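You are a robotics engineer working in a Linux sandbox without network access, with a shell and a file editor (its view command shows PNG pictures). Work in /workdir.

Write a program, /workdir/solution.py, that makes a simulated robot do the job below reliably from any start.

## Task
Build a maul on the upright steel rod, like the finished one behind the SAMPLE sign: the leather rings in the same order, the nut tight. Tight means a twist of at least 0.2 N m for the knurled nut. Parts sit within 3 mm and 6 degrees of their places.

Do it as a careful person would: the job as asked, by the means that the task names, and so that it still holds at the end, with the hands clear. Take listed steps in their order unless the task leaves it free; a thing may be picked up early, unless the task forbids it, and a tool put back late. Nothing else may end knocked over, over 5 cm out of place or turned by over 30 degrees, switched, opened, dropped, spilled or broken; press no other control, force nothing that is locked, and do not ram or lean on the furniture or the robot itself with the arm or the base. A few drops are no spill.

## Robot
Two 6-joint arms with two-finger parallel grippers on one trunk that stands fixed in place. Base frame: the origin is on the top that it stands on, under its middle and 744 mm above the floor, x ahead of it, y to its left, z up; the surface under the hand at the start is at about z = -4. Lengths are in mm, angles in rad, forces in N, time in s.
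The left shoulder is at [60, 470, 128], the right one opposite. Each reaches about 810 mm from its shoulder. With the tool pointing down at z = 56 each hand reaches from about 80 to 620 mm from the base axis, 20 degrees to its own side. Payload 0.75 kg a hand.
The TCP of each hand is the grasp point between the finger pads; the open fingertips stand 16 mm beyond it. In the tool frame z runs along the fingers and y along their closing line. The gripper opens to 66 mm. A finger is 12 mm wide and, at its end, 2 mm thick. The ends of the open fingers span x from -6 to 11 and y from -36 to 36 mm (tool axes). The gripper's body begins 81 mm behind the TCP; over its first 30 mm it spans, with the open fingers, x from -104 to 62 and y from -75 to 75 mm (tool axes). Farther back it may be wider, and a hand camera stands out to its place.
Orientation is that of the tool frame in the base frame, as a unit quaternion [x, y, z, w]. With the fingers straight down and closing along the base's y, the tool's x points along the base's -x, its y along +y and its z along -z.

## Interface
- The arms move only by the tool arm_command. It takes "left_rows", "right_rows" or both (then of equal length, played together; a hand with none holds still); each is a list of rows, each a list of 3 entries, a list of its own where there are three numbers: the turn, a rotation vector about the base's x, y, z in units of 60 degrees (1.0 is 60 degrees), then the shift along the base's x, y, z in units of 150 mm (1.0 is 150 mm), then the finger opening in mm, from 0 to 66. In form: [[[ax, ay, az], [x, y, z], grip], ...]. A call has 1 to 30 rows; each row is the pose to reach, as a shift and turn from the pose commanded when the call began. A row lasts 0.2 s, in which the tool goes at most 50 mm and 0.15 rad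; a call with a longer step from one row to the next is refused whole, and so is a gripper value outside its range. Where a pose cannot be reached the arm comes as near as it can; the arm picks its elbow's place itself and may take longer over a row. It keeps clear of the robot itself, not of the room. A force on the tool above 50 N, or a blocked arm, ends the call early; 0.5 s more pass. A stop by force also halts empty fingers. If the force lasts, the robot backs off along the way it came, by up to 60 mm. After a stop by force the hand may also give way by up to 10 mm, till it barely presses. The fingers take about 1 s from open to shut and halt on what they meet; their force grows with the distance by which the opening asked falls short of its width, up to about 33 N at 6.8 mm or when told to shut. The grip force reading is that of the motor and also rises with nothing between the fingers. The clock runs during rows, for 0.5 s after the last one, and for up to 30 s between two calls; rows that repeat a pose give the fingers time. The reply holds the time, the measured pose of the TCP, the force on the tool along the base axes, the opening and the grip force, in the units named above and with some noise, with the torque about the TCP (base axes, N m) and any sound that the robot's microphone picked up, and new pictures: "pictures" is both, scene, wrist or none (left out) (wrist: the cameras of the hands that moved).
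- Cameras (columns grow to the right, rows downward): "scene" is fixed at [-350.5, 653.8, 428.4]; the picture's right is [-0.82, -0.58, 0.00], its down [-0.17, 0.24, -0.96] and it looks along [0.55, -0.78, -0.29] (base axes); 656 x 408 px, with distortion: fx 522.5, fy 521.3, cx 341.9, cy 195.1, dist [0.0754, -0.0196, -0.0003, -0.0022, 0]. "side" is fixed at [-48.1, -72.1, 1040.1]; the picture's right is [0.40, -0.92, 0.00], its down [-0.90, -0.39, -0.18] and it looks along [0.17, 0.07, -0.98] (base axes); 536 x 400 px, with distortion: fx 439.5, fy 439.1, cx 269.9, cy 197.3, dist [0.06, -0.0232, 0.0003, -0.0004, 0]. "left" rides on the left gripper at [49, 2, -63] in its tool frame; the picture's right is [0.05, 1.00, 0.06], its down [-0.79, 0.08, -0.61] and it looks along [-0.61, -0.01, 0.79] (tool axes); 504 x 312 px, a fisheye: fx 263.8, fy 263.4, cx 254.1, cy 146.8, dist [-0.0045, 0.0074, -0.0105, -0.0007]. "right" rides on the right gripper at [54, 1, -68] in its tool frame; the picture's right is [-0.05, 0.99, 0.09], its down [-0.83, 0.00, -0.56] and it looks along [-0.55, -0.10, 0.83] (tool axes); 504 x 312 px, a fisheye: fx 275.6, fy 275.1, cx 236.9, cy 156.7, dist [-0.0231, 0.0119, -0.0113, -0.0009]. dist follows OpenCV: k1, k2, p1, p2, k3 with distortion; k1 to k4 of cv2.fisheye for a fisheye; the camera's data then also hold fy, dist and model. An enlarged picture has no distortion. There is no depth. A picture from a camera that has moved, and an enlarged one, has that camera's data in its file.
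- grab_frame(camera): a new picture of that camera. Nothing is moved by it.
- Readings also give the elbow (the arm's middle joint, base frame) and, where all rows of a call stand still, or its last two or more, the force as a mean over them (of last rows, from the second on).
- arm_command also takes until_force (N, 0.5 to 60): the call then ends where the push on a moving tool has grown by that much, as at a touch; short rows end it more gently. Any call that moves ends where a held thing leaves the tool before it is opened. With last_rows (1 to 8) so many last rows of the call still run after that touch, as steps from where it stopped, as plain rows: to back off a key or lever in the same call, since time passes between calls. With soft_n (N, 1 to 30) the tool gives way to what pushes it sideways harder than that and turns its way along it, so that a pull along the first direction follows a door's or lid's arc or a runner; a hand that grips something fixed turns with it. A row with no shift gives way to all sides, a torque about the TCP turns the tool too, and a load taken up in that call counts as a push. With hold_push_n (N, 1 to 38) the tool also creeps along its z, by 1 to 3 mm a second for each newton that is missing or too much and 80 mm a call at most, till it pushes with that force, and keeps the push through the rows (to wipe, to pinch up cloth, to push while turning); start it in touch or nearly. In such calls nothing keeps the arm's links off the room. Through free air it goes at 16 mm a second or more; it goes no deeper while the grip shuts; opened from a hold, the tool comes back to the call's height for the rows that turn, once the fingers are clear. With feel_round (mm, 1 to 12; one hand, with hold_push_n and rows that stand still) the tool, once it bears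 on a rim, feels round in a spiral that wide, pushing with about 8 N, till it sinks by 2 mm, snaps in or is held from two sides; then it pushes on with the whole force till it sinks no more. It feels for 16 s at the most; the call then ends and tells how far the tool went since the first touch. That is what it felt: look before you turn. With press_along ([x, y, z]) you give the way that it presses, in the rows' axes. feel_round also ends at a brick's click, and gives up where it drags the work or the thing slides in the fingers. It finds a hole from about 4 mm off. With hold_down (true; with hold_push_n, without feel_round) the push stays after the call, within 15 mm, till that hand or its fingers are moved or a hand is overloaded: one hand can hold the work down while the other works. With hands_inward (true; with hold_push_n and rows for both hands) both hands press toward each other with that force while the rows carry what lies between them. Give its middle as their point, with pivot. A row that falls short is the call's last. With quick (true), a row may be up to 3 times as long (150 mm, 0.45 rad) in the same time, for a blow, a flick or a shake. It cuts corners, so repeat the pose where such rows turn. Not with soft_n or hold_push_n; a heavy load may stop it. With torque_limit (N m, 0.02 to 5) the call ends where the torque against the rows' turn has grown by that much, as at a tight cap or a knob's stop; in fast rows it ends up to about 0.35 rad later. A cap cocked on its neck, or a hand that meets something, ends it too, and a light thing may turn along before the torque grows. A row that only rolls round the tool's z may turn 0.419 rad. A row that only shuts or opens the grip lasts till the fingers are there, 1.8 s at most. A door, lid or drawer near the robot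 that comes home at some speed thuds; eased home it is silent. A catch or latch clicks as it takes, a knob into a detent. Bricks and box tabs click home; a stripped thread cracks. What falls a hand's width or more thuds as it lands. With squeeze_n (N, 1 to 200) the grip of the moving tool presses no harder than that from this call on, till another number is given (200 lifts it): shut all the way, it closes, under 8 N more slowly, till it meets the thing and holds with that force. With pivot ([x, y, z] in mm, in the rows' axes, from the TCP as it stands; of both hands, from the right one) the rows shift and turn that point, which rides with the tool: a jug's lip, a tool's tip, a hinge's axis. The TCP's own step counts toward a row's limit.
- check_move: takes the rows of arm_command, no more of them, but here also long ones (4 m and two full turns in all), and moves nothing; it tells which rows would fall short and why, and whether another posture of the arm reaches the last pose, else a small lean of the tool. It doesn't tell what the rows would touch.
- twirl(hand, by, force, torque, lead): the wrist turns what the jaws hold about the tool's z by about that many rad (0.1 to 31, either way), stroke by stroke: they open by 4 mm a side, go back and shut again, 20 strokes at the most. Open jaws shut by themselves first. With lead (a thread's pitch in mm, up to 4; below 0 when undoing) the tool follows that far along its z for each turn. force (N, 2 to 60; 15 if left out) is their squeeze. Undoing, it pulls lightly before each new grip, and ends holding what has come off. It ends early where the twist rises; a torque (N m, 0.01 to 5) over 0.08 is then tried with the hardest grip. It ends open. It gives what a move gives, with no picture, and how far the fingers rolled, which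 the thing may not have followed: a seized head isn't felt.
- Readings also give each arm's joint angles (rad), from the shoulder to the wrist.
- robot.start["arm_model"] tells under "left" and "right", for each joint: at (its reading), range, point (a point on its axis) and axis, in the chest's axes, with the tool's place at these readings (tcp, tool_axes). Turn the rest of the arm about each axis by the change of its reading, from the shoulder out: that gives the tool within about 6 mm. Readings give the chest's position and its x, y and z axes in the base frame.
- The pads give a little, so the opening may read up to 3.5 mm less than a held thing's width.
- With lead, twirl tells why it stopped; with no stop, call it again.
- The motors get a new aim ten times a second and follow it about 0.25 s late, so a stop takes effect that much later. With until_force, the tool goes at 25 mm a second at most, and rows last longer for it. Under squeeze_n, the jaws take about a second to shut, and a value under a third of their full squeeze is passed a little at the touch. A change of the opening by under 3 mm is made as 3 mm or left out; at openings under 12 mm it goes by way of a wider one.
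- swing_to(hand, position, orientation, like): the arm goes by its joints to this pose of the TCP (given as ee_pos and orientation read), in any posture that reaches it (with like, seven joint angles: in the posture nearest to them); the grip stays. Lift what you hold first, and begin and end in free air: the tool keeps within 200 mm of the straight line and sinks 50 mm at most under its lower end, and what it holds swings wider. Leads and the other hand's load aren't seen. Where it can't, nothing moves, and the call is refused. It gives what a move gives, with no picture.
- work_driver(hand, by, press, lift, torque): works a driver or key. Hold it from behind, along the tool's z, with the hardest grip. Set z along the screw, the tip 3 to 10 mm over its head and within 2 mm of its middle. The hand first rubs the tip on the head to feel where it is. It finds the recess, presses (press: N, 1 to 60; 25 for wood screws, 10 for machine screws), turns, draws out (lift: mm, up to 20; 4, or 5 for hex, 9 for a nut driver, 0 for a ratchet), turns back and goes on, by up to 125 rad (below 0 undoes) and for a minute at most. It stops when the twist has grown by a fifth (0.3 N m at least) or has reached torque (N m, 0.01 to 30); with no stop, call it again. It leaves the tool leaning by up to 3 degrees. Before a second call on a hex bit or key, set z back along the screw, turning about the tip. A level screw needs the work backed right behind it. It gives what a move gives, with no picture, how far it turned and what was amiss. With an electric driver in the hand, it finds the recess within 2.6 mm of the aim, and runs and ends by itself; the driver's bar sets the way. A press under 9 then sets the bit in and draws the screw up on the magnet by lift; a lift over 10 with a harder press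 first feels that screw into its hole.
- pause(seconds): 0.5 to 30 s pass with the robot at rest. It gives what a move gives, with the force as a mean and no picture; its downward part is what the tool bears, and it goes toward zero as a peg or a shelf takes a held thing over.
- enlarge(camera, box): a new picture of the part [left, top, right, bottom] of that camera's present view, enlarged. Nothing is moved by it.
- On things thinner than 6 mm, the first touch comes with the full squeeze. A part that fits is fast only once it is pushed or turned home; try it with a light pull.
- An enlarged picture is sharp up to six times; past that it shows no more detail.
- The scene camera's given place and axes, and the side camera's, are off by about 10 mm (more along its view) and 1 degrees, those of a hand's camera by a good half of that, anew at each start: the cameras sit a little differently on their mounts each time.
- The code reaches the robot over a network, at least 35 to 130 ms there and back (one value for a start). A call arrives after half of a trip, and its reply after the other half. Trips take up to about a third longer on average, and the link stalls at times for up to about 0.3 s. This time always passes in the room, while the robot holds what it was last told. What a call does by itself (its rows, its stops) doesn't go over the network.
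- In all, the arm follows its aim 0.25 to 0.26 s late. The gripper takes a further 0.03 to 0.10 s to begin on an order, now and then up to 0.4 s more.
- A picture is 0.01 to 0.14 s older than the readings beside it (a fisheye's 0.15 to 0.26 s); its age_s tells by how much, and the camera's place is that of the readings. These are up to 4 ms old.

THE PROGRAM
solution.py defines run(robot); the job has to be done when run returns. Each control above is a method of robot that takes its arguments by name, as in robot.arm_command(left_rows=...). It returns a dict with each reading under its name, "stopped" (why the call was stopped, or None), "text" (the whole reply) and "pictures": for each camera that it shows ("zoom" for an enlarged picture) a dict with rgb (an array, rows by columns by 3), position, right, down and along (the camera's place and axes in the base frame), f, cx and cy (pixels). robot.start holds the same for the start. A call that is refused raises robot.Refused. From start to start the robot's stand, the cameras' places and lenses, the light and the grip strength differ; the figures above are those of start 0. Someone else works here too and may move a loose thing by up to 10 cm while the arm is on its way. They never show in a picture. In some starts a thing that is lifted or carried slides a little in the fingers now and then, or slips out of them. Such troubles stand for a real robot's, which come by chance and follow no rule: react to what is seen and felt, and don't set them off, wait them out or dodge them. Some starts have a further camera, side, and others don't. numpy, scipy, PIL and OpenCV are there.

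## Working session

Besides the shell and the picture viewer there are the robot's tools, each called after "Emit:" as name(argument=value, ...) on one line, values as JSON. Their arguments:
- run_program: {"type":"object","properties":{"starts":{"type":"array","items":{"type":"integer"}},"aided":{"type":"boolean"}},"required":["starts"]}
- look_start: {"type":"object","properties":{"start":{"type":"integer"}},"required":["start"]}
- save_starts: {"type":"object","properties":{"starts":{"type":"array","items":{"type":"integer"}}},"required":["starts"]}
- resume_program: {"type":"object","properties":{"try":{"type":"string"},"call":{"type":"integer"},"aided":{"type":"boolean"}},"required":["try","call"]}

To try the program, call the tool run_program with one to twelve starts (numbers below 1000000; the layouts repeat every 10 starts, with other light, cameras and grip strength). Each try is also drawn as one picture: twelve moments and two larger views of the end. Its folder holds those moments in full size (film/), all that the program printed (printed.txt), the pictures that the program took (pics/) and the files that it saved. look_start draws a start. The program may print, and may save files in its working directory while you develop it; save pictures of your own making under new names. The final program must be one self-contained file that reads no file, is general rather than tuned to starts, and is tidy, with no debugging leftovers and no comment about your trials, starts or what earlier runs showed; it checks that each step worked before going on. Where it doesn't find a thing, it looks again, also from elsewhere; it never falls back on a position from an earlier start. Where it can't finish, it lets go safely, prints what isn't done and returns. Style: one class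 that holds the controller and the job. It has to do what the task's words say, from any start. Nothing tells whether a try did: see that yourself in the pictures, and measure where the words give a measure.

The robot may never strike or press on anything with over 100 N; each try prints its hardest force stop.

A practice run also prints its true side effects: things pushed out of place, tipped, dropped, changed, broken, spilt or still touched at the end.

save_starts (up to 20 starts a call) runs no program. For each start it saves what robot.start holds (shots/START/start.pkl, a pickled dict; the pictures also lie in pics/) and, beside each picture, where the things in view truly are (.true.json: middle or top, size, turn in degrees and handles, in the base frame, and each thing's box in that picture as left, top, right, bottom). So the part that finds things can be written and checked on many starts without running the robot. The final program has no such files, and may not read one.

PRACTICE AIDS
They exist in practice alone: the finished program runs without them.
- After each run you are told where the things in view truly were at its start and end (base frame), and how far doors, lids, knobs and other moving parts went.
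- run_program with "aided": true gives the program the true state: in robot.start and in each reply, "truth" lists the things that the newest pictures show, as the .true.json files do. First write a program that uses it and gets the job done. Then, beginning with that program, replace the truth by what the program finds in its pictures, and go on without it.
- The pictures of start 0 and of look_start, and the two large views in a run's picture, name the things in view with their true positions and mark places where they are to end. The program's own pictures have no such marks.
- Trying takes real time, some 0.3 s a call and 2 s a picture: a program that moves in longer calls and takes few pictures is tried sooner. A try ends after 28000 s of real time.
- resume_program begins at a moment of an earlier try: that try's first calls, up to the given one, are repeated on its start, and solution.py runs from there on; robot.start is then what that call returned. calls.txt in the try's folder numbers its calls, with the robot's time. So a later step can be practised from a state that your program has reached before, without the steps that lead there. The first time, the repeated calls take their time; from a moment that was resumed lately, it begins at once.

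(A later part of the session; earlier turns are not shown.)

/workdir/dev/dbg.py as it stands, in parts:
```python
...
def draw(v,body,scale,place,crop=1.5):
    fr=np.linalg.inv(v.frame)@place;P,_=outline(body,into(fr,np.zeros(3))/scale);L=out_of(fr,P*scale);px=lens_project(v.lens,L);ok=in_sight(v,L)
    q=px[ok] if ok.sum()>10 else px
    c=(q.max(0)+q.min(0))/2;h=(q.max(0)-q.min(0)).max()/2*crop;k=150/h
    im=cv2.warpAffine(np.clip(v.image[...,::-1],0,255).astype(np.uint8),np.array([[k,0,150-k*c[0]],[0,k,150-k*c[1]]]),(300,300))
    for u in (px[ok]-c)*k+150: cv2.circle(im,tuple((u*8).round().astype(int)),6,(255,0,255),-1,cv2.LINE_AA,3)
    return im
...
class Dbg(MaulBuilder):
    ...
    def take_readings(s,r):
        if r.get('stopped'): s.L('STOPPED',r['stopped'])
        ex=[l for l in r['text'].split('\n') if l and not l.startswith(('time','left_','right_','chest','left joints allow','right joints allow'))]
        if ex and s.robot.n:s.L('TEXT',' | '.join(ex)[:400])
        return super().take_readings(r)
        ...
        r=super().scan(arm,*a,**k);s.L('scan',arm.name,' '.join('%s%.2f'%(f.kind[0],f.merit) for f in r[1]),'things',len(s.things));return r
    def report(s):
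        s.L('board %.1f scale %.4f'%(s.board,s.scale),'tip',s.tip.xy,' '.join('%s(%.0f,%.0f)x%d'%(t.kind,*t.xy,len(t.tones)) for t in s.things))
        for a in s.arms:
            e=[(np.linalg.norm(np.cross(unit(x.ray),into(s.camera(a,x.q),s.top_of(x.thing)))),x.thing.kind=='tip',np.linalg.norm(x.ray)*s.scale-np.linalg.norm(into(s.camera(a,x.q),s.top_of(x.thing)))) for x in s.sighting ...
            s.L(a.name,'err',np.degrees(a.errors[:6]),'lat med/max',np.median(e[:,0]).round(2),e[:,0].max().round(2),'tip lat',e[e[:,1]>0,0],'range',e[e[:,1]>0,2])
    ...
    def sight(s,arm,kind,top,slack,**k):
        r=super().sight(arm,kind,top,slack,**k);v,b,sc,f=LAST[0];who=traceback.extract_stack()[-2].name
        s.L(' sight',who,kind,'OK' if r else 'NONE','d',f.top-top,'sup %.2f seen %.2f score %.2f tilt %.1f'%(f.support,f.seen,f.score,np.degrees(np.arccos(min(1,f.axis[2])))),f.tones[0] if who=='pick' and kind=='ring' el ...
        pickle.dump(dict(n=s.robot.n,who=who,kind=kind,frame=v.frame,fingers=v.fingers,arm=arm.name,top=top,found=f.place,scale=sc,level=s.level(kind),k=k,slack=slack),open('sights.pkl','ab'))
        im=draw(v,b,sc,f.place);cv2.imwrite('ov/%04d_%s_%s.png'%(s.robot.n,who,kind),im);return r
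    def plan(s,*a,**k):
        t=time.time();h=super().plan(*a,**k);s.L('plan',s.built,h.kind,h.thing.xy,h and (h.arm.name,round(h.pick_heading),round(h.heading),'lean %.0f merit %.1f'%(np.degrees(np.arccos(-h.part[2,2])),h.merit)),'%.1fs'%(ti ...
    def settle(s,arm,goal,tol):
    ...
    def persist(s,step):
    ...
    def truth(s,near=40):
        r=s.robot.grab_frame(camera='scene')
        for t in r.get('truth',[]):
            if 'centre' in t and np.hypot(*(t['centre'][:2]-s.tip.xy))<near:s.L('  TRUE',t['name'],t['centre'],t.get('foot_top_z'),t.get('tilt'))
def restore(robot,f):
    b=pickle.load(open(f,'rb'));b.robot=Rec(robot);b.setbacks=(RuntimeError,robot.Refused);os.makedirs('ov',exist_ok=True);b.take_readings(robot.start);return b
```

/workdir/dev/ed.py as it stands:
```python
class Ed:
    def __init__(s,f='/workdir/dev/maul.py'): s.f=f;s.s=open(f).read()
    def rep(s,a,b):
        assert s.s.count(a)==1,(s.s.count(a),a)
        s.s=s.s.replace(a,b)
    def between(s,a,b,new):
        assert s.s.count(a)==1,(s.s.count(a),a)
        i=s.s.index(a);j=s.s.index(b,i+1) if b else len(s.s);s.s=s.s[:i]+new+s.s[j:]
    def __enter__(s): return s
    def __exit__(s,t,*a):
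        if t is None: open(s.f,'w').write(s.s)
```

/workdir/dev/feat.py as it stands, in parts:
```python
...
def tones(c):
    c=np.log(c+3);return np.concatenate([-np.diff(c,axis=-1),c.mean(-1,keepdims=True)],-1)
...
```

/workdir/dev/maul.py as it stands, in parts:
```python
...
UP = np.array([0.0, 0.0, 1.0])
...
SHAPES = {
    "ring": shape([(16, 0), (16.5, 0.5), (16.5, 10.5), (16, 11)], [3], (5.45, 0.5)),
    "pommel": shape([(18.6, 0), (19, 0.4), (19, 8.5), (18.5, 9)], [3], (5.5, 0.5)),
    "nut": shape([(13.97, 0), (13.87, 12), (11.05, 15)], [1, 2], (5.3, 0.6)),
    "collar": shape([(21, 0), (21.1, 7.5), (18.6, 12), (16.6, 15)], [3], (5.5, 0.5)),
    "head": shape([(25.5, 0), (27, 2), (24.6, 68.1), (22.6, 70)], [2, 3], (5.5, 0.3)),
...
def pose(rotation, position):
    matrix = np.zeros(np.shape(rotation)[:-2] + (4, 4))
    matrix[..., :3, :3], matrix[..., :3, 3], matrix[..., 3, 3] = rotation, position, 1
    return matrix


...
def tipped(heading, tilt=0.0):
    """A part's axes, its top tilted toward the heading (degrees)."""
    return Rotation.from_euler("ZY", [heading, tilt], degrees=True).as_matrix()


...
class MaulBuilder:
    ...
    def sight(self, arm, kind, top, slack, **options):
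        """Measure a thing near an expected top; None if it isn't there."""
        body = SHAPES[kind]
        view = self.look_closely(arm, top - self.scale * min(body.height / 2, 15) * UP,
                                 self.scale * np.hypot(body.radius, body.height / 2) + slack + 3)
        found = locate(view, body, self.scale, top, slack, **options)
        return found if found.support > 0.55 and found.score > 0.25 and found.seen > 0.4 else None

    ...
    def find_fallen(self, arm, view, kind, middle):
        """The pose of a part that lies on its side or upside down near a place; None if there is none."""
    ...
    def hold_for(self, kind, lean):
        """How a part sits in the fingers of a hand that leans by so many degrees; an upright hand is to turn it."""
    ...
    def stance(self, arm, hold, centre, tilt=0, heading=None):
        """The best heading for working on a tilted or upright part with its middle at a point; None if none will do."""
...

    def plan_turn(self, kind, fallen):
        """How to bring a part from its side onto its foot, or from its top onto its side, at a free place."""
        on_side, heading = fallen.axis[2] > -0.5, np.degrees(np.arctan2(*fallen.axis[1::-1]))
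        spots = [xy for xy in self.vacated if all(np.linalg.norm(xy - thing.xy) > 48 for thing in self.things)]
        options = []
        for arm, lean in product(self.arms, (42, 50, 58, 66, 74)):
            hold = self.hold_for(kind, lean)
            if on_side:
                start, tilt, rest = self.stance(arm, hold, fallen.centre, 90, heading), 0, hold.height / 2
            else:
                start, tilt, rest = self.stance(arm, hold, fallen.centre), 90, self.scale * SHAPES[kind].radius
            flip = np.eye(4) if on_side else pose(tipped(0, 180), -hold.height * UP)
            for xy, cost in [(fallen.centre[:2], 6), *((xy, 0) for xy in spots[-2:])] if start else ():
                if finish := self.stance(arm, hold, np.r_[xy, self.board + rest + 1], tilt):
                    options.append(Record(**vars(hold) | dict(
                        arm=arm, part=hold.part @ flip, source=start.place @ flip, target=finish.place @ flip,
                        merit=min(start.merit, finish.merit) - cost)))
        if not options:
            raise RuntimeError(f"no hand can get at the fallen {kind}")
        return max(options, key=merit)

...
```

```bash
cd /workdir/dev && python3 - <<'EOF'
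from ed import Ed
with Ed() as e:
    e.rep('found.support > 0.55 and found.score > 0.25 and found.seen > 0.4','found.support > 0.55 and found.seen > 0.4')
    e.between('    def plan_turn(self','        if not options:','''    def plan_turn(self, kind, fallen):
        """How to stand a part up from its side, or else to lay it on its side so that this can be done next."""
        on_side, heading = fallen.axis[2] > -0.5, np.degrees(np.arctan2(*fallen.axis[1::-1]))
        spots = [xy for xy in self.vacated if all(np.linalg.norm(xy - thing.xy) > 48 for thing in self.things)]
        options = []
        for arm, lean in product(self.arms, (42, 50, 58, 66, 74, 90, 110)):
            hold = self.hold_for(kind, lean)
            start = self.stance(arm, hold, fallen.centre, *((90, heading) if on_side else ()))
            tilt, rest = (0, hold.height / 2) if on_side and lean < 80 else (90, self.scale * SHAPES[kind].radius)
            flip = np.eye(4) if on_side else pose(tipped(0, 180), -hold.height * UP)
            for xy, cost in [(fallen.centre[:2], 6), *((xy, 0) for xy in spots[-2:])] if start else ():
                if finish := self.stance(arm, hold, np.r_[xy, self.board + rest + 1], tilt):
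                    options.append(Record(**vars(hold) | dict(
                        arm=arm, part=hold.part @ flip, source=start.place @ flip, target=finish.place @ flip,
                        merit=min(start.merit, finish.merit) - cost - 10 * (lean > 80))))
''')
with Ed('/workdir/dev/dbg.py') as e:
    e.rep(",f.tones[0] if who=='pick' and kind=='ring' else '')",")")
    e.rep("round(h.pick_heading)","round(np.degrees(np.arctan2(*h.source[1::-1,0])))")
    e.rep("    def report(s):",'''    def find_fallen(s,arm,view,kind,middle):
        L=[];o=maul.locate;t=time.time()
        def l(v,b,sc,*a,**k):
            f=o(v,b,sc,*a,**k);L.append((v,b,sc,f));return f
        maul.locate=l
        try: r=super().find_fallen(arm,view,kind,middle)
        finally: maul.locate=o
        L.sort(key=lambda x:-x[3].merit)
        s.L('fallen',kind,'FOUND' if r else 'none','%.1fs'%(time.time()-t),*['| %.2f %.2f/%.2f/%.2f %s %s'%(f.merit,f.score,f.support,f.seen,f.centre.round(),f.axis) for v,b,sc,f in L[:1]],' '.join('%.2f%s'%(x[3].merit,'+-'[int(x[3].axis@L[0][3].axis<0)]) for x in L))
        if L: cv2.imwrite('ov/%04d_fallen.png'%s.robot.n,draw(*L[0][:3],L[0][3].place))
        return r
    def plan_turn(s,*a):
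        h=super().plan_turn(*a);s.L('plan_turn',h.arm.name,'lean %.0f merit %.1f'%(np.degrees(np.arccos(-h.part[2,2])),h.merit),'to',h.target[:3,3],h.target[:3,2]);return h
    def report(s):''')
    e.rep("b.take_readings(robot.start);return b","b.take_readings(robot.start);b.vacated=getattr(b,'vacated',[]);return b")
EOF
cd ..; python3 dev/ff.py; cat > solution.py <<'EOF'
import sys; sys.path.insert(0,'/workdir/dev')
from dbg import *
def run(robot):
    b=restore(robot,'/workdir/runs/022_start106/state_279.pkl')
    b.vacated=[np.array([161.65,-284.74])]
    b.persist(b.add_part);b.truth(400)
EOF
```

```text
Traceback (most recent call last):
  File "/workdir/dev/ff.py", line 17, in <module>
    try: p=b.plan_turn(kind,f);o.append('%s%.0f/%.0f'%(p.arm.name[0],np.degrees(np.arccos(abs(p.part[2,2]))),p.merit))
           ~~~~~~~~~~~^^^^^^^^
  File "/workdir/dev/dbg.py", line 50, in plan_turn
    h=super().plan_turn(*a);s.L('plan_turn',h.arm.name,'lean %.0f merit %.1f'%(np.degrees(np.arccos(-h.part[2,2])),h.merit),'to',h.target[:3,3],h.target[:3,2]);return h
                            ~~~^^^^^^^^^^^^^^^^^^^^^^^^^^^^^^^^^^^^^^^^^^^^^^^^^^^^^^^^^^^^^^^^^^^^^^^^^^^^^^^^^^^^^^^^^^^^^^^^^^^^^^^^^^^^^^^^^^^^^^^^^^^^^^^^
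  File "/workdir/dev/dbg.py", line 30, in L
    log('[%d %.0f]'%(s.robot.n,s.robot.t),*a)
                     ^^^^^^^^^
AttributeError: 'NoneType' object has no attribute 'n'
```

Emit:
resume_program(try="022_start106", call=279, aided=true)

```text
start 106: the program ran to its end; ended at 1105 s after 2235 calls; force stops 0; side effects: none; picture: runs/023_start106/film.png
truly, at the start (base frame, mm): maul head middle [165.0, -283.0, 34.0], turned -171.0 degrees; brass collar middle [102.0, -245.0, 7.0], turned 158.0 degrees; black leather ring middle [236.0, 123.0, 5.0], turned 98.0 degrees; tan leather ring middle [160.0, 148.0, 5.0], turned 144.0 degrees; undyed leather ring middle [291.0, 141.0, 5.0], turned 23.0 degrees; undyed leather ring middle [271.0, 6.0, 5.0], turned 12.0 degrees; tan leather ring middle [222.0, 63.0, 5.0], turned 152.0 degrees; black leather ring middle [213.0, 11.0, 5.0], turned -135.0 degrees; tan leather ring middle [290.0, 52.0, 5.0], turned -95.0 degrees; tan leather ring middle [147.0, 100.0, 5.0], turned -61.0 degrees; black leather ring middle [149.0, 38.0, 5.0], turned 167.0 degrees; steel pommel middle [89.0, -168.0, 4.0], turned -87.0 degrees; knurled nut middle [168.0, -175.0, 7.0], turned -172.0 degrees; finished maul middle [274.0, -159.0, 106.0], turned -102.0 degrees; maul rod middle [140.0, -70.0, 105.0], turned -102.0 degrees; blue flannel middle [273.0, 353.0, 11.0], its own corners [[318.0, 335.0, -9.0], [253.0, 278.0, -1.0], [171.0, 323.0, -7.0], [303.0, 447.0, -9.0]], 23% lying open
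truly, at the end (base frame, mm): maul head middle [229.0, -298.0, 25.0], turned -105.0 degrees; brass collar middle [102.0, -245.0, 7.0], turned 158.0 degrees; black leather ring middle [236.0, 123.0, 5.0], turned 98.0 degrees; tan leather ring middle [160.0, 148.0, 5.0], turned 144.0 degrees; undyed leather ring middle [291.0, 141.0, 5.0], turned 23.0 degrees; undyed leather ring middle [271.0, 6.0, 5.0], turned 12.0 degrees; tan leather ring middle [222.0, 63.0, 5.0], turned 152.0 degrees; black leather ring middle [213.0, 11.0, 5.0], turned -135.0 degrees; tan leather ring middle [289.0, 52.0, 5.0], turned -95.0 degrees; tan leather ring middle [147.0, 100.0, 5.0], turned -61.0 degrees; black leather ring middle [149.0, 38.0, 5.0], turned 167.0 degrees; steel pommel middle [89.0, -168.0, 4.0], turned -87.0 degrees; knurled nut middle [168.0, -175.0, 7.0], turned -172.0 degrees; finished maul middle [274.0, -159.0, 106.0], turned -102.0 degrees; blue flannel middle [273.0, 353.0, 11.0], its own corners [[318.0, 335.0, -9.0], [253.0, 278.0, -1.0], [171.0, 323.0, -7.0], [303.0, 447.0, -9.0]], 23% lying open; maul rod middle [140.0, -70.0, 105.0], turned -102.0 degrees
Setback: the head is no longer where it was.
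Setback: the head is no longer where it was.
Setback: the head is no longer where it was.
Setback: a head was not found.
Setback: a head was not found.
```

```bash
cd /workdir; cut -c1-240 $(ls -d runs/* | tail -1)/dbg.txt | grep -v TRUE | head -60
```

```text
[0 184] STEP add_part 0 attempt 0 real 151
[20 186] scan right r1.06 r1.05 p0.95 r1.09 n1.16 r1.06 c1.17 r1.07 r1.05 r1.09 s1.08 things 13
[25 186] fallen head none 5.8s | 0.70 0.47/0.48/1.00 [ 223. -300.   23.] [-0.96  0.26 -0.  ] 0.70+ 0.70- 0.65- 0.65+ 0.59- 0.57+ 0.54+ 0.35- 0.33+ 0.32-
[38 195] scan right r1.07 p1.01 n1.17 c1.25 things 13
[43 195] fallen head none 6.1s | 0.83 0.45/0.75/1.00 [ 272. -162.   39.] [0.01 0.   1.  ] 0.83+ 0.59- 0.52- 0.49- 0.48+ 0.48+ 0.46- 0.30- 0.29+ 0.28-
[61 204] scan right r1.08 r1.02 r1.11 p0.95 r1.13 c1.11 n1.13 r1.08 r1.10 things 13
[66 204] fallen head none 4.6s | 0.81 0.32/1.00/0.48 [ 225. -301.   24.] [ 0.94 -0.33 -0.01] 0.81+ 0.78- 0.57- 0.53- 0.52- 0.51+ 0.50+ 0.49- 0.47- 0.40+
[87 214] scan left r1.10 r1.11 r1.01 r1.03 r1.04 n1.15 r1.02 p0.97 r0.97 r1.04 s1.09 things 13
[92 214] fallen head none 4.9s | 0.56 0.34/0.44/1.00 [149. -29.  41.] [ 0.  0. -1.] 0.56+ 0.54- 0.44- 0.38+ 0.38- 0.34- 0.33- 0.27+ 0.21+ 0.16-
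[111 223] scan left r1.07 r1.06 r1.07 r1.08 r1.07 r1.07 r0.92 r1.02 r0.96 s1.10 things 13
[116 223] fallen head none 4.9s | 0.60 0.37/0.52/1.00 [143.   0.  41.] [ 0.97 -0.23  0.03] 0.60+ 0.58- 0.56- 0.53- 0.42+ 0.36+ 0.25- 0.22+ 0.14- 0.10+
[137 234] scan left r1.08 r1.08 r0.98 p0.91 r1.10 r1.08 r1.01 r0.94 r0.96 r0.91 s1.07 things 13
[142 234] fallen head none 4.5s | 0.58 0.36/0.45/1.00 [164. -42.  42.] [ 0.  0. -1.] 0.58+ 0.33+ 0.32- 0.32- 0.31+ 0.31+ 0.30+ 0.28- 0.28+ 0.24-
[164 244] scan right r1.07 r1.09 p0.96 r1.08 r1.10 n1.16 c1.21 r1.07 r1.08 r1.06 r0.93 s1.11 things 13
[169 244] fallen head none 4.6s | 0.86 0.48/0.84/1.00 [ 224. -301.   23.] [ 0.94 -0.33 -0.04] 0.86+ 0.72- 0.63+ 0.56+ 0.52- 0.52- 0.51- 0.47+ 0.43+ 0.41-
[184 252] scan right r1.03 p0.99 n1.17 c1.27 r1.11 s0.99 things 13
[189 252] fallen head none 4.6s | 0.81 0.42/0.78/1.00 [ 271. -162.   40.] [ 0.01 -0.    1.  ] 0.81+ 0.55- 0.49- 0.46+ 0.46- 0.46- 0.43+ 0.40+ 0.32- 0.31+
[207 262] scan right r1.07 r1.01 r1.12 p0.93 r1.10 c1.18 n1.15 r1.10 r1.08 things 13
[212 262] fallen head none 4.4s | 0.79 0.32/1.00/0.49 [ 224. -301.   24.] [ 0.94 -0.34 -0.02] 0.79+ 0.68- 0.67+ 0.64- 0.61- 0.60- 0.55+ 0.51+ 0.47+ 0.47-
[229 269] scan right r1.05 r1.08 r1.13 r1.11 r1.11 r1.04 r1.04 s1.07 things 13
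[234 269] fallen head none 4.3s | 0.74 0.47/0.56/1.00 [314.  33.  39.] [ 0.96 -0.27  0.01] 0.74+ 0.72- 0.68- 0.63- 0.55+ 0.52+ 0.52- 0.51- 0.44+ 0.43+
[250 277] scan right r1.07 r1.13 r1.05 r1.13 r1.10 r1.01 r1.05 things 13
[255 277] fallen head none 4.8s | 0.78 0.42/0.72/1.00 [ 271. -161.   40.] [ 0.01 -0.    1.  ] 0.78+ 0.75- 0.62+ 0.56+ 0.55- 0.50+ 0.50+ 0.46- 0.45+ 0.37-
[274 285] scan right r1.06 p1.03 r1.08 r1.13 c1.18 r1.09 n1.17 r1.10 r1.09 r1.09 things 13
[279 285] fallen head none 4.5s | 0.73 0.48/0.50/1.00 [249. -57.  29.] [-0.   -0.01 -1.  ] 0.73+ 0.68- 0.65+ 0.58+ 0.58- 0.58- 0.56- 0.55- 0.52+ 0.47-
[294 293] scan right r1.13 r1.18 r1.16 r1.10 r1.10 r1.07 things 13
[299 293] fallen head none 4.6s | 0.76 0.50/0.52/1.00 [ 274. -127.   39.] [0.02 0.01 1.  ] 0.76+ 0.72- 0.71+ 0.69- 0.65+ 0.56- 0.53- 0.53- 0.53+ 0.41+
[311 302] scan right p1.01 c1.19 n1.15 things 13
[316 302] fallen head none 4.9s | 0.71 0.47/0.46/1.00 [ 178. -114.   20.] [-0.01  0.   -1.  ] 0.71+ 0.69- 0.48- 0.48+ 0.48+ 0.48- 0.44- 0.43- 0.42- 0.37-
[338 311] scan left r1.05 p0.91 r1.13 r1.10 r1.09 r1.13 r1.09 r1.06 n1.17 s1.13 r1.03 r1.08 things 13
[343 311] fallen head none 4.9s | 0.52 0.42/0.23/1.00 [264. 237.  25.] [-0.23 -0.97  0.01] 0.52+ 0.51- 0.45- 0.42+ 0.34- 0.32- 0.31+ 0.31+ 0.29- 0.25+
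[359 320] scan left r1.12 r1.08 r1.12 r1.09 r1.03 r1.10 r0.99 things 13
[364 320] fallen head none 5.0s | 0.67 0.43/0.59/1.00 [174. 168.  10.] [ 0.22  0.97 -0.05] 0.67+ 0.66+ 0.63+ 0.57- 0.56- 0.51- 0.46- 0.46- 0.44+ 0.40+
[378 329] scan left r1.15 r1.05 r1.16 r0.97 r1.08 things 13
[383 329] fallen head none 5.3s | 0.53 0.44/0.27/0.93 [289. 291.  12.] [1.   0.02 0.04] 0.53+ 0.53+ 0.46+ 0.43+ 0.43- 0.43- 0.40+ 0.40- 0.39- 0.32-
[402 338] scan right r1.07 p1.03 c1.17 r1.11 r1.08 n1.11 r1.11 s1.15 things 13
[407 338] fallen head none 5.0s | 0.69 0.39/0.66/0.83 [ 229. -288.    5.] [-0.94  0.34  0.04] 0.69+ 0.66+ 0.65- 0.60- 0.60- 0.60- 0.57+ 0.53+ 0.47+ 0.41-
[418 346] scan right p1.00 c1.17 things 13
[423 346] fallen head none 5.5s | 0.69 0.44/0.52/1.00 [ 231. -299.    8.] [ 0.95 -0.3  -0.01] 0.69+ 0.67+ 0.65- 0.63- 0.61- 0.59+ 0.56- 0.54+ 0.52+ 0.51-
[436 355] scan right c1.11 r1.11 r1.12 r1.09 things 13
[441 355] fallen head FOUND 5.2s | 0.94 0.48/0.98/1.00 [ 225. -301.   23.] [ 0.94 -0.33 -0.04] 0.94+ 0.76- 0.55- 0.53- 0.52+ 0.50+ 0.47- 0.47+ 0.46- 0.44+
[441 355] plan_turn right lean 50 merit 9.8 to [ 161.65 -284.74   66.86] [0. 0. 1.]
[444 369]  sight pick head OK d [  2.54   4.8  -21.66] sup 0.64 seen 0.86 score 0.63 tilt 91.9
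[444 369] SETBACK RuntimeError('the head is no longer where it was') ['f', 'add_part', 'search', 'turn_up', 'pick']
[444 369] STEP add_part 0 attempt 1 real 538
[464 374] scan right r1.07 r1.08 r1.08 r1.08 p0.94 n1.19 c1.19 r1.10 r1.07 r1.08 s1.06 things 13
[469 374] fallen head none 5.0s | 0.72 0.47/0.53/1.00 [ 222. -300.   27.] [-0.96  0.27  0.01] 0.72+ 0.66- 0.62+ 0.60- 0.59- 0.55+ 0.54+ 0.45- 0.43+ 0.38-
[484 382] scan right r1.08 p1.01 n1.16 c1.26 r1.12 s0.99 things 13
[489 382] fallen head none 5.1s | 0.85 0.45/0.79/1.00 [ 271. -162.   39.] [0.01 0.   1.  ] 0.85+ 0.62- 0.50- 0.46- 0.42- 0.37+ 0.36+ 0.34- 0.30+ 0.28-
[507 392] scan right r1.06 r1.08 p0.97 r1.13 c1.16 r1.15 n1.18 r1.09 r1.05 things 13
[512 392] fallen head none 5.5s | 0.79 0.31/1.00/0.49 [ 225. -301.   24.] [ 0.94 -0.33 -0.01] 0.79+ 0.79- 0.65- 0.54+ 0.54- 0.54- 0.54+ 0.51- 0.50- 0.42+
[533 403] scan left r1.13 r1.11 r1.08 r1.03 r1.03 r1.06 n1.14 p0.91 r0.98 r1.04 s1.09 things 13
[538 403] fallen head none 5.7s | 0.58 0.35/0.46/1.00 [149. -28.  41.] [ 0.  0. -1.] 0.58+ 0.57+ 0.57+ 0.44- 0.43- 0.36- 0.35- 0.33- 0.27+ 0.25-
[557 411] scan left r1.10 r1.10 r1.07 r1.09 r1.06 r1.07 r0.94 r1.01 r0.98 s1.07 things 13
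[562 411] fallen head none 5.3s | 0.55 0.37/0.37/1.00 [134. -45.  33.] [-0.01 -0.04 -1.  ] 0.55+ 0.54+ 0.54+ 0.47- 0.41- 0.36- 0.20- 0.19+ 0.16- 0.08+
[583 423] scan left r1.07 r1.06 r1.00 r1.10 p0.93 r1.06 r0.98 r0.94 r0.96 r0.94 s1.09 things 13
[588 423] fallen head none 5.3s | 0.56 0.36/0.39/1.00 [164. -42.  41.] [ 0.    0.01 -1.  ] 0.56+ 0.38- 0.38- 0.34- 0.32- 0.32+ 0.32+ 0.31+ 0.20- 0.17+
[609 433] scan right r1.10 r1.07 p0.95 r1.06 r1.11 n1.17 c1.21 r1.09 r1.10 r1.04 s1.11 things 13
[614 433] fallen head none 5.2s | 0.68 0.46/0.45/1.00 [ 224. -301.   21.] [-0.96  0.26  0.01] 0.68+ 0.68- 0.66- 0.60+ 0.58- 0.58+ 0.46- 0.43- 0.41- 0.40+
[629 441] scan right r1.05 p1.00 r1.11 n1.18 c1.25 s1.02 things 13
```

```bash
cd /workdir && wc -l dev/maul.py && sed -n 1,420p dev/maul.py
```

```text
1230 dev/maul.py
"""Build a maul on the upright rod, like the sample.

Every thing of the job is a body of revolution. The hand cameras find it by its outline, and the same
sightings calibrate the arms. Each part is then measured in the fingers, brought over the rod's tip as
the same camera sees it, threaded on and checked on the stack. Lengths are in mm.
"""
from functools import partial
from itertools import product
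from operator import attrgetter
from types import SimpleNamespace as Record

import cv2
import numpy as np
from scipy.optimize import least_squares, linear_sum_assignment
from scipy.spatial.transform import Rotation

UP = np.array([0.0, 0.0, 1.0])
SIDE = {"left": 1, "right": -1}
JOINTS = [0, 1, 3, 4, 5, 6]
OPEN = 66.0
TIP = 16.0  # the fingertips stand this far beyond the TCP
PAD = 3.0  # and their middle this far along the tool's x
LINK_WEIGHTS = np.array([0, 7.8, 3.1, 4.0, 1.2, 6.9])  # N
FRICTION_LAG = np.array([2.2, 3.3, 6.0, 1.6, 2.6, 1.5]) / 1000  # rad by which a joint trails its command
LOAD_LAG = np.array([0, 1.3, 0, 0, 0, 0]) / 1000  # and more for each N m that it bears
MOTOR_SAG = np.array([0, 2.9, 2.4, 8, 8, 0]) / 1000  # rad by which a motor gives way to each N m of weight
LEATHER_SQUEEZE = 20.0  # N
PITCH = 1.5
ROLL_RANGE = 2.8  # rad, either way
TIGHT = 0.26  # N m, with the wrist's own friction
CLEAR = 0.88  # the merit from which an outline counts as found
MANY_SIZES = np.arange(0.88, 1.13, 0.04)
TRIES = 5
# Upright cylinders (x, y, radius, top) round the trunk and the arms' feet.
OWN_BODY = [[0, 0, 52, 95], [-20, 0, 35, 200], [60, 470, 75, 170], [60, -470, 75, 170]]
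OVERVIEWS = [(-85, 12, 0), (-20, 20, 0), (-160, 15, 0), (-100, 0, 20), (-60, 0, -20), (-80, -15, 0)]  # heading, pitch, roll
TIP_VIEWS = [(55, 0, 30), (45, -50, 15), (45, 50, 15), (28, 35, 30), (28, -35, 30), (28, 0, 30)]  # above, turn, lean
SURVEY_CENTRES = [(200, 120), (170, 20), (300, 40), (240, 230), (150, 160)]  # one for each try
RETRY_TURNS = [0, 18, -18, 36, -36]
SEARCH_STEPS = np.array([(60, 120), (20, -130), (170, 40), (170, -120), (80, 280), (20, -280)])
# How far an arm may be off its readings: joint offsets, sag per N m, the camera's mount, the arm's foot.
ERROR_SPREAD = np.r_[0.02, 0.02, 0.02, 0.05, 0.05, 0.05, 1e-6, 0.004, 0.005, 0.02, 0.02, 1e-6,
                     [0.003] * 3, [0.4] * 3, [0.004] * 3, [1.5] * 3]


def shape(profile, creases, hole=None):
    """A convex body of revolution: (radius, height) from foot to top, its visible creases, its bore and chamfer."""
    profile = np.array(profile, float)
    height = profile[-1, 1]
    return Record(profile=profile - [0, height], creases=creases, hole=hole, height=height,
                  radius=profile[:, 0].max())


# Proportions of the things; their common scale is measured. A thing's place is the middle of its top.
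SHAPES = {
    "ring": shape([(16, 0), (16.5, 0.5), (16.5, 10.5), (16, 11)], [3], (5.45, 0.5)),
    "pommel": shape([(18.6, 0), (19, 0.4), (19, 8.5), (18.5, 9)], [3], (5.5, 0.5)),
    "nut": shape([(13.97, 0), (13.87, 12), (11.05, 15)], [1, 2], (5.3, 0.6)),
    "collar": shape([(21, 0), (21.1, 7.5), (18.6, 12), (16.6, 15)], [3], (5.5, 0.5)),
    "head": shape([(25.5, 0), (27, 2), (24.6, 68.1), (22.6, 70)], [2, 3], (5.5, 0.3)),
    "stand": shape([(32, 0), (32, 6)], [1]),
    "tip": shape([(5.05, 0), (5.05, 10.6), (4.0, 12.4)], [1, 2]),
}
TOP_HEIGHT = {kind: body.height for kind, body in SHAPES.items()} | {"tip": 214.0}
ONE_WAY_UP = ("head", "collar", "nut")
MAUL = ["head", "collar"] + ["ring"] * 9 + ["pommel", "nut"]
SEATS = 7.8 + np.cumsum([SHAPES[kind].height for kind in MAUL])  # each part's top, over the board
RESTS = np.r_[SEATS[:-1], TOP_HEIGHT["tip"] + 10.5]  # and where it comes to rest when it is threaded on


# ---------------------------------------------------------------- geometry

merit = attrgetter("merit")


def unit(v):
    return v / (np.linalg.norm(v, axis=-1, keepdims=True) + 1e-12)


def pose(rotation, position):
    matrix = np.zeros(np.shape(rotation)[:-2] + (4, 4))
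    matrix[..., :3, :3], matrix[..., :3, 3], matrix[..., 3, 3] = rotation, position, 1
    return matrix


def twist(x):
    """The pose given by a rotation vector and a shift."""
    return pose(Rotation.from_rotvec(x[:3]).as_matrix(), x[3:])


def difference(goal, start):
    """Rotation vector and shift, in base axes, that lead from one pose to another."""
    turn = Rotation.from_matrix(goal[:3, :3] @ start[:3, :3].T).as_rotvec()
    return np.r_[turn, goal[:3, 3] - start[:3, 3]]


def out_of(frame, points):
    return np.asarray(points) @ frame[:3, :3].T + frame[:3, 3]


def into(frame, points):
    return (np.asarray(points) - frame[:3, 3]) @ frame[:3, :3]


def downward(heading, pitch=0.0, roll=0.0):
    """Tool axes with the fingers down and the camera looking along the heading (degrees)."""
    return Rotation.from_euler("ZYX", [heading, pitch, roll], degrees=True).as_matrix() @ np.diag([-1.0, 1, -1])


def tipped(heading, tilt=0.0):
    """A part's axes, its top tilted toward the heading (degrees)."""
    return Rotation.from_euler("ZY", [heading, tilt], degrees=True).as_matrix()


def shifted(frame, shift):
    return pose(frame[:3, :3], frame[:3, 3] + shift)


def raised(frame, height):
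    return shifted(frame, max(0, height - frame[2, 3]) * UP)


def chain(model, q):
    """Tool pose, joint axes and joint points of an arm, for one set of joint angles or many."""
    frame, axes, points = np.eye(4), [], []
    for k, (axis, point) in enumerate(zip(model.axes, model.points)):
        turn = Rotation.from_rotvec((q[..., k, None] - model.at[k]) * axis).as_matrix()
        frame = frame @ pose(turn, point - turn @ point)
        axes.append(frame[..., :3, :3] @ axis)
        points.append(frame[..., :3, :3] @ point + frame[..., :3, 3])
    return frame @ model.tool, np.stack(axes, -2), np.stack(points, -2)


def jacobian(tool, axes, points):
    return np.vstack([axes.T, np.cross(axes, tool[:3, 3] - points).T])


def gravity_torque(tool, axes, points):
    hand = tool[..., :3, :] @ [-10, 0, -100, 1]
    centres = np.concatenate([(points[..., :-1, :] + points[..., 1:, :]) / 2, hand[..., None, :]], -2)
    borne = np.triu(np.ones((6, 6))) * LINK_WEIGHTS
    return (axes * np.cross(borne @ centres - borne.sum(1)[:, None] * points, -UP)).sum(-1) / 1000


def friction_lag(model, q):
    return FRICTION_LAG + LOAD_LAG * np.abs(gravity_torque(*chain(model, q)))


def command_for(model, q, lag=0.0):
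    """The pose to command so that the soft joints come to rest at q, trailing by the given lag."""
    return chain(model, q + lag - MOTOR_SAG * gravity_torque(*chain(model, q)))[0]


# ---------------------------------------------------------------- cameras

def lens_project(lens, points):
    """Pixels of points given in the camera's frame."""
    if lens.get("model") == "fisheye":
        side = np.hypot(points[..., 0], points[..., 1]) + 1e-9
        angle = np.arctan2(side, points[..., 2])
        gain = angle * np.polyval([*lens["dist"][::-1], 1], angle ** 2) / side
    else:
        gain = 1 / np.maximum(points[..., 2], 1e-3)
    return points[..., :2] * gain[..., None] * [lens["f"], lens.get("fy", lens["f"])] + [lens["cx"], lens["cy"]]


def sample(image, pixels):
    """The image's values at a 2-D array of pixel positions."""
    return cv2.remap(image, pixels.astype(np.float32), None, cv2.INTER_LINEAR, borderMode=cv2.BORDER_REPLICATE)


def inside(image, pixels, margin):
    return ((pixels >= margin) & (pixels <= np.array(image.shape[1::-1]) - 1 - margin)).all(-1)


def across(lens, points, tangents):
    """Pixels of outline points (camera frame) and the outline's normals there."""
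    pixels = lens_project(lens, points)
    along = unit(lens_project(lens, points + 0.1 * tangents) - pixels)
    return pixels, along[..., ::-1] * [1, -1]


def nearest_edges(image, pixels, normals, reach):
    """For each pixel: how far along its normal the most likely edge lies, and how strong that is."""
    steps = np.arange(-reach - 1.5, reach + 1.6, 0.5)
    line = pixels[:, None] + steps[:, None] * normals[:, None]
    aside = normals[:, None, ::-1] * [1, -1]
    values = sum(sample(image, line + k * aside) for k in (-1.5, 0, 1.5)) / 3
    slope, steps = np.linalg.norm(values[:, 4:] - values[:, :-4], axis=2), steps[3:-3]
    before, middle, after = slope[:, :-2], slope[:, 1:-1], slope[:, 2:]
    merit = ((middle >= before) & (middle > after)) * np.sqrt(middle) * np.exp(-(steps / reach) ** 2)
    best = np.arange(len(pixels)), merit.argmax(1)
    bend = np.maximum(2 * middle[best] - before[best] - after[best], 1e-6)
    fraction = np.clip((after[best] - before[best]) / (2 * bend), -1, 1)
    return steps[best[1]] + 0.5 * fraction, middle[best] * (merit[best] > 0)


def fit_edges(lens, image, model, spread, reaches, usable):
    """Fit the parameters of model(x) -> (points, tangents) to the image's edges, starting from zero.

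    Returns them, and for each point in use whether an edge was found on it.
    """
    x, spread = np.zeros(len(spread)), np.asarray(spread, float)
    for reach in reaches:
        use = usable(x)
        if use.sum() < 12:
            return x, np.zeros(1, bool)
        pixels, normals = across(lens, *(part[use] for part in model(x)))
        offset, strength = nearest_edges(image, pixels, normals, reach)
        slopes = np.array([((lens_project(lens, model(x + 1e-3 * step)[0][use]) - pixels) * normals).sum(1) * 1e3
                           for step in np.diag(spread)]).T
        trust, miss = strength ** 2 / (strength ** 2 + 8 ** 2), offset
        for width in (reach, reach / 2, reach / 4, reach / 4):
            weighted = slopes.T * trust / (1 + (miss / width) ** 2) ** 2
            change = np.linalg.solve(weighted @ slopes + np.eye(len(x)), weighted @ offset - x / spread)
            miss = offset - slopes @ change
        x = x + change * spread
    return x, (np.abs(miss) < 0.45 * reaches[-1]) & (strength > 4)


def edge_directions(image, floor):
    """For each pixel the doubled angle of its edge normal as a vector, of length 0 (flat) to 1 (sharp edge)."""
    image = cv2.GaussianBlur(image, (0, 0), 0.8)
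    gx, gy = cv2.Sobel(image, -1, 1, 0) / 8, cv2.Sobel(image, -1, 0, 1) / 8
    xx, yy, xy = (gx * gx).sum(2), (gy * gy).sum(2), (gx * gy).sum(2)
    energy = xx + yy
    norm = 0.5 * energy + 0.5 * cv2.dilate(energy, np.ones((3, 3))) + floor ** 2
    return np.dstack([xx - yy, 2 * xy]) / norm[..., None]


def doubled(normals):
    return np.stack([normals[..., 0] ** 2 - normals[..., 1] ** 2, 2 * normals[..., 0] * normals[..., 1]], -1)


# ---------------------------------------------------------------- fingers

def finger_corners(opening):
    """The outline of one finger as the hand's camera sees it: near outer edge, tip, far inner edge."""
    inner = opening / 2 - 0.3
    return np.array([[16.5, inner + 19.0, -24], [8.4, inner + 1.65, TIP], [8.4, inner, TIP], [-1.5, inner, TIP],
                     [-17.6, inner + 4.5, -29]])


def camera_mount(lens, image, nominal, opening):
    """The camera's pose in the tool frame, from the outline of the fingers, and how well that fits."""
    corners = finger_corners(opening)
    pieces = [(a + (np.arange(n)[:, None] + 0.8) / (n + 0.6) * (b - a), np.tile(unit(b - a), (n, 1)))
              for a, b, n in zip(corners, corners[1:], (24, 2, 8, 24))]
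    points, tangents = (np.vstack(part) for part in zip(*pieces))
    points, tangents = np.vstack([points, points * [1, -1, 1]]), np.vstack([tangents, tangents * [-1, 1, -1]])
    shifts = np.mgrid[-16:16.1:1.0, -16:16.1:1.0, -18:18.1:2.0].reshape(3, -1).T
    local = into(nominal, points[::2])
    normals = across(lens, local, tangents[::2] @ nominal[:3, :3])[1]
    pixels, light = lens_project(lens, local - shifts[:, None]), np.log(image.mean(2) + 10)
    contrast = np.clip(sample(light, pixels - 3 * normals) - sample(light, pixels + 3 * normals), -0.4, 0.4)
    rough = nominal @ pose(np.eye(3), shifts[contrast.mean(1).argmax()])

    def model(x):
        mount = rough @ twist(x)
        return into(mount, points), tangents @ mount[:3, :3]

    x, found = fit_edges(lens, image, model, [0.02] * 3 + [4] * 3, (6, 4, 3, 2, 2),
                         lambda x: inside(image, lens_project(lens, model(x)[0]), 4))
    return rough @ twist(x), found.mean()


def in_sight(view, points, margin=3):
    """Which points (camera frame) lie in the picture and not behind a finger."""
    free = points[..., 2] > 1
    for lens in (view.lens, view.whole):
        free &= inside(lens["rgb"], lens_project(lens, points), margin)
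    flat = points[..., :2] / np.maximum(points[..., 2:], 1)
    for hull in view.fingers:
        sides, away = np.roll(hull, -1, 0) - hull, flat[..., None, :] - hull
        free &= ((sides[:, 0] * away[..., 1] - sides[:, 1] * away[..., 0]) / np.hypot(*sides.T) < -0.012).any(-1)
    return free


def finger_hulls(mount, opening):
    corners = finger_corners(opening)
    corners = np.vstack([corners, corners[0] + [6, 7, -16], corners[-1] + [-11, 3, -32], corners[-1] + [-11, 26, -32]])
    sides = [into(mount, corners * [1, side, 1]) for side in (1, -1)]
    return [cv2.convexHull((c[:, :2] / c[:, 2:]).astype(np.float32))[:, 0].astype(float) for c in sides]


def block(x, y, z):
    """Points that fill a box."""
    return np.stack(np.meshgrid(*(np.linspace(a, b, int(abs(b - a) / 14) + 2) for a, b in (x, y, z))), -1).reshape(-1, 3)


HAND_POINTS = np.vstack([block((-20, 20), (-75, 75), (-72, -98)), block((-33, 33), (-75, 75), (-81, -98)),
                         block((44, 62), (-14, 14), (-62, -92)), block((-108, -33), (-21, 21), (-88, -130)),
                         block((-32, 32), (-32, 32), (-98, -230))])


def finger_points(opening):
    depths = np.array([0, 5, 10, 16, 24, 34, 46, 58, 72])
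    return np.array([[PAD + sign * min(6 + 0.36 * depth, 31), side * (opening / 2 + 2 + min(0.44 * depth, 28)), TIP - depth]
                     for depth in depths for sign in (-1, 0, 1) for side in (1, -1)])


# ---------------------------------------------------------------- finding round things

def outline(body, eye):
    """Points and tangents of the edges that an eye sees of a shape, all in the shape's frame."""
    radii, heights = body.profile.T
    outward, upward = np.diff(heights), -np.diff(radii)
    spacing, points, tangents = body.radius / 8, [], []

    def rim(radius, height):
        angles = np.linspace(0, 2 * np.pi, max(24, int(2 * np.pi * radius / spacing)), endpoint=False)
        radial = np.c_[np.cos(angles), np.sin(angles), 0 * angles]
        return radius * radial + height * UP, np.cross(UP, radial), radial

    for k, (radius, height) in enumerate(body.profile):
        ring, along, radial = rim(radius, height)
        facing = outward * ((radial @ eye)[:, None] - radii[:-1]) + upward * (eye[2] - heights[:-1]) > 0
        facing = np.c_[np.full(len(ring), eye[2] < heights[0]), facing, np.full(len(ring), eye[2] > 0)]
        seen = facing[:, k] | facing[:, k + 1] if k in (0, *body.creases) else facing[:, k] ^ facing[:, k + 1]
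        points.append(ring[seen])
        tangents.append(along[seen])
    for k in np.flatnonzero(outward > 0):
        grazing = (radii[k] - upward[k] * (eye[2] - heights[k]) / outward[k]) / (np.hypot(*eye[:2]) + 1e-9)
        for sign in (1, -1) if abs(grazing) < 1 else ():
            angle = np.arctan2(eye[1], eye[0]) + sign * np.arccos(grazing)
            low, high = np.outer(radii[k:k + 2], [np.cos(angle), np.sin(angle), 0]) + np.outer(heights[k:k + 2], UP)
            count = int(np.linalg.norm(np.cross(high - low, unit(eye - low))) / spacing + 0.5)
            points.append(low + (np.arange(count)[:, None] + 0.5) / max(count, 1) * (high - low))
            tangents.append(np.tile(unit(high - low), (count, 1)))
    if body.hole:
        bore, chamfer = body.hole
        floor, along, radial = rim(bore, -body.height)
        seen = np.full(len(floor), eye[2] < -body.height)
        if eye[2] > 0:
            seen = np.hypot(*(floor + (eye - floor) * body.height / (eye[2] + body.height))[:, :2].T) < bore - 1.5
            facing = eye[2] + bore > radial @ eye
            points.append(np.where(facing[:, None], bore * radial - chamfer * UP, (bore + chamfer) * radial))
            tangents.append(along)
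        points.append(floor[seen])
        tangents.append(along[seen])
    return np.vstack(points), np.vstack(tangents)


def match_outline(view, body, scale, place, slack, sizes):
    """Slide a shape's outline over the picture, about a guessed pose; gives the best top (camera frame)."""
    frame = np.linalg.inv(view.frame) @ place
    top = frame[:3, 3]
    points, tangents = outline(body, into(frame, np.zeros(3)) / scale)
    pixels, normals = across(view.lens, out_of(frame, points * scale), tangents @ frame[:3, :3].T)
    sideways = unit(np.cross(top, [[0, 1, 0], np.cross(top, [0, 1, 0])]))
    middle = lens_project(view.lens, top)
    per_mm = lens_project(view.lens, top + sideways) - middle
    level = max(0, int(2 * np.log2(np.linalg.norm(per_mm, axis=1).min() * body.radius * scale / 20)))
    shrink = 2 ** (-level / 2)
    if level not in view.fields:
        small = cv2.resize(view.image, None, fx=shrink, fy=shrink, interpolation=cv2.INTER_AREA)
        view.fields[level] = np.pad(cv2.GaussianBlur(edge_directions(small, 1.5), (0, 0), 0.7), ((1, 1), (1, 1), (0, 0)))
    count = min(60, int(np.linalg.norm(per_mm, axis=1).max() * shrink * slack / 1.2) + 1)
    shifts = np.mgrid[-count:count + 1, -count:count + 1].reshape(2, -1).T * slack / count
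    scores = []
    for size in sizes:
        at = (middle + (pixels - middle) * size + (shifts @ per_mm)[:, None] + 0.5) * shrink + 0.5
        scores.append(np.einsum("spk,pk->s", sample(view.fields[level], at), doubled(normals)) / len(pixels))
    size, shift = np.unravel_index(np.argmax(scores), np.shape(scores))
    return unit(top + shifts[shift] @ sideways) * np.linalg.norm(top) / sizes[size], scores[size][shift]


def locate(view, body, scale, top, slack, sizes=(0.96, 1, 1.04), lean=1e-4, axes=np.eye(3)):
    """Find a shape near a guessed top: its top and axis, and the share of its outline that is really there."""
    rough, score = match_outline(view, body, scale, pose(axes, top), slack, sizes)
    frame = pose(view.frame[:3, :3].T @ axes, rough)
    size = body.radius * scale * view.lens["f"] / np.linalg.norm(rough)
    last = max(2.0, size / 40)
    for reaches in ((max(2.5, size / 12), max(2.0, size / 20)), (1.3 * last, last, last)):
        points, tangents = outline(body, into(frame, np.zeros(3)) / scale)
        start = pose(view.frame[:3, :3].T @ axes, frame[:3, 3]) if lean < 0.01 else frame

        def model(x):
            moved = start @ twist(np.r_[x[3:], 0, x[:3]])
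            return out_of(moved, points * scale), tangents @ moved[:3, :3].T

        x, found = fit_edges(view.lens, view.image, model, [0.05 * np.linalg.norm(rough)] * 3 + [lean] * 2, reaches,
                             lambda x: in_sight(view, model(x)[0]))
        frame = start @ twist(np.r_[x[3:], 0, x[:3]])
    place = view.frame @ frame
    return Record(top=place[:3, 3], axis=place[:3, 2], place=place, ray=frame[:3, 3] / scale, size=size, score=score,
                  support=found.mean(), seen=len(found) / len(points), merit=score + 0.5 * found.mean())


def tone(view, points):
    """The colour that the picture shows at a 2-D array of points, with gloss and shade played down."""
    colours = sample(view.image, lens_project(view.lens, into(view.frame, points)))
    colour = np.log(np.median(colours.reshape(-1, 3), 0) + 200)
    return colour - 0.65 * colour.mean()


def face_tone(view, body, scale, place):
    """The tone of a shape's top face."""
    angles = np.linspace(0, 2 * np.pi, 24, endpoint=False)
    radii = scale * body.profile[-1, 0] * np.linspace(0.64, 0.9, 4)[:, None, None]
    return tone(view, out_of(place, radii * np.c_[np.cos(angles), np.sin(angles), 0 * angles]))


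def side_tone(view, body, scale, top):
    """The tone of an upright shape's side."""
    facing = np.arctan2(*(view.frame[:3, 3] - top)[1::-1]) + np.linspace(-1, 1, 21)
    rim = top + scale * body.radius * np.c_[np.cos(facing), np.sin(facing), 0 * facing]
    return tone(view, rim - np.linspace(0.3, 0.75, 7)[:, None, None] * scale * body.height * UP)


def unlike(wanted, tones):
    """How far the tones in which a thing was seen are from a wanted one."""
    return np.linalg.norm(wanted - np.median(tones, 0))


def stack_edges(view, feet, scale):
    """For each foot point, how much of a finished maul's two flanks the picture shows above it."""
    heights = np.arange(14.0, SEATS[-3], 8)
    radii = np.interp(heights, [SEATS[0] - 68, SEATS[0], SEATS[1]], [27, 24.6, 16.5])
    sideways = unit(np.cross(feet - view.frame[:3, 3], UP))[:, None]
```

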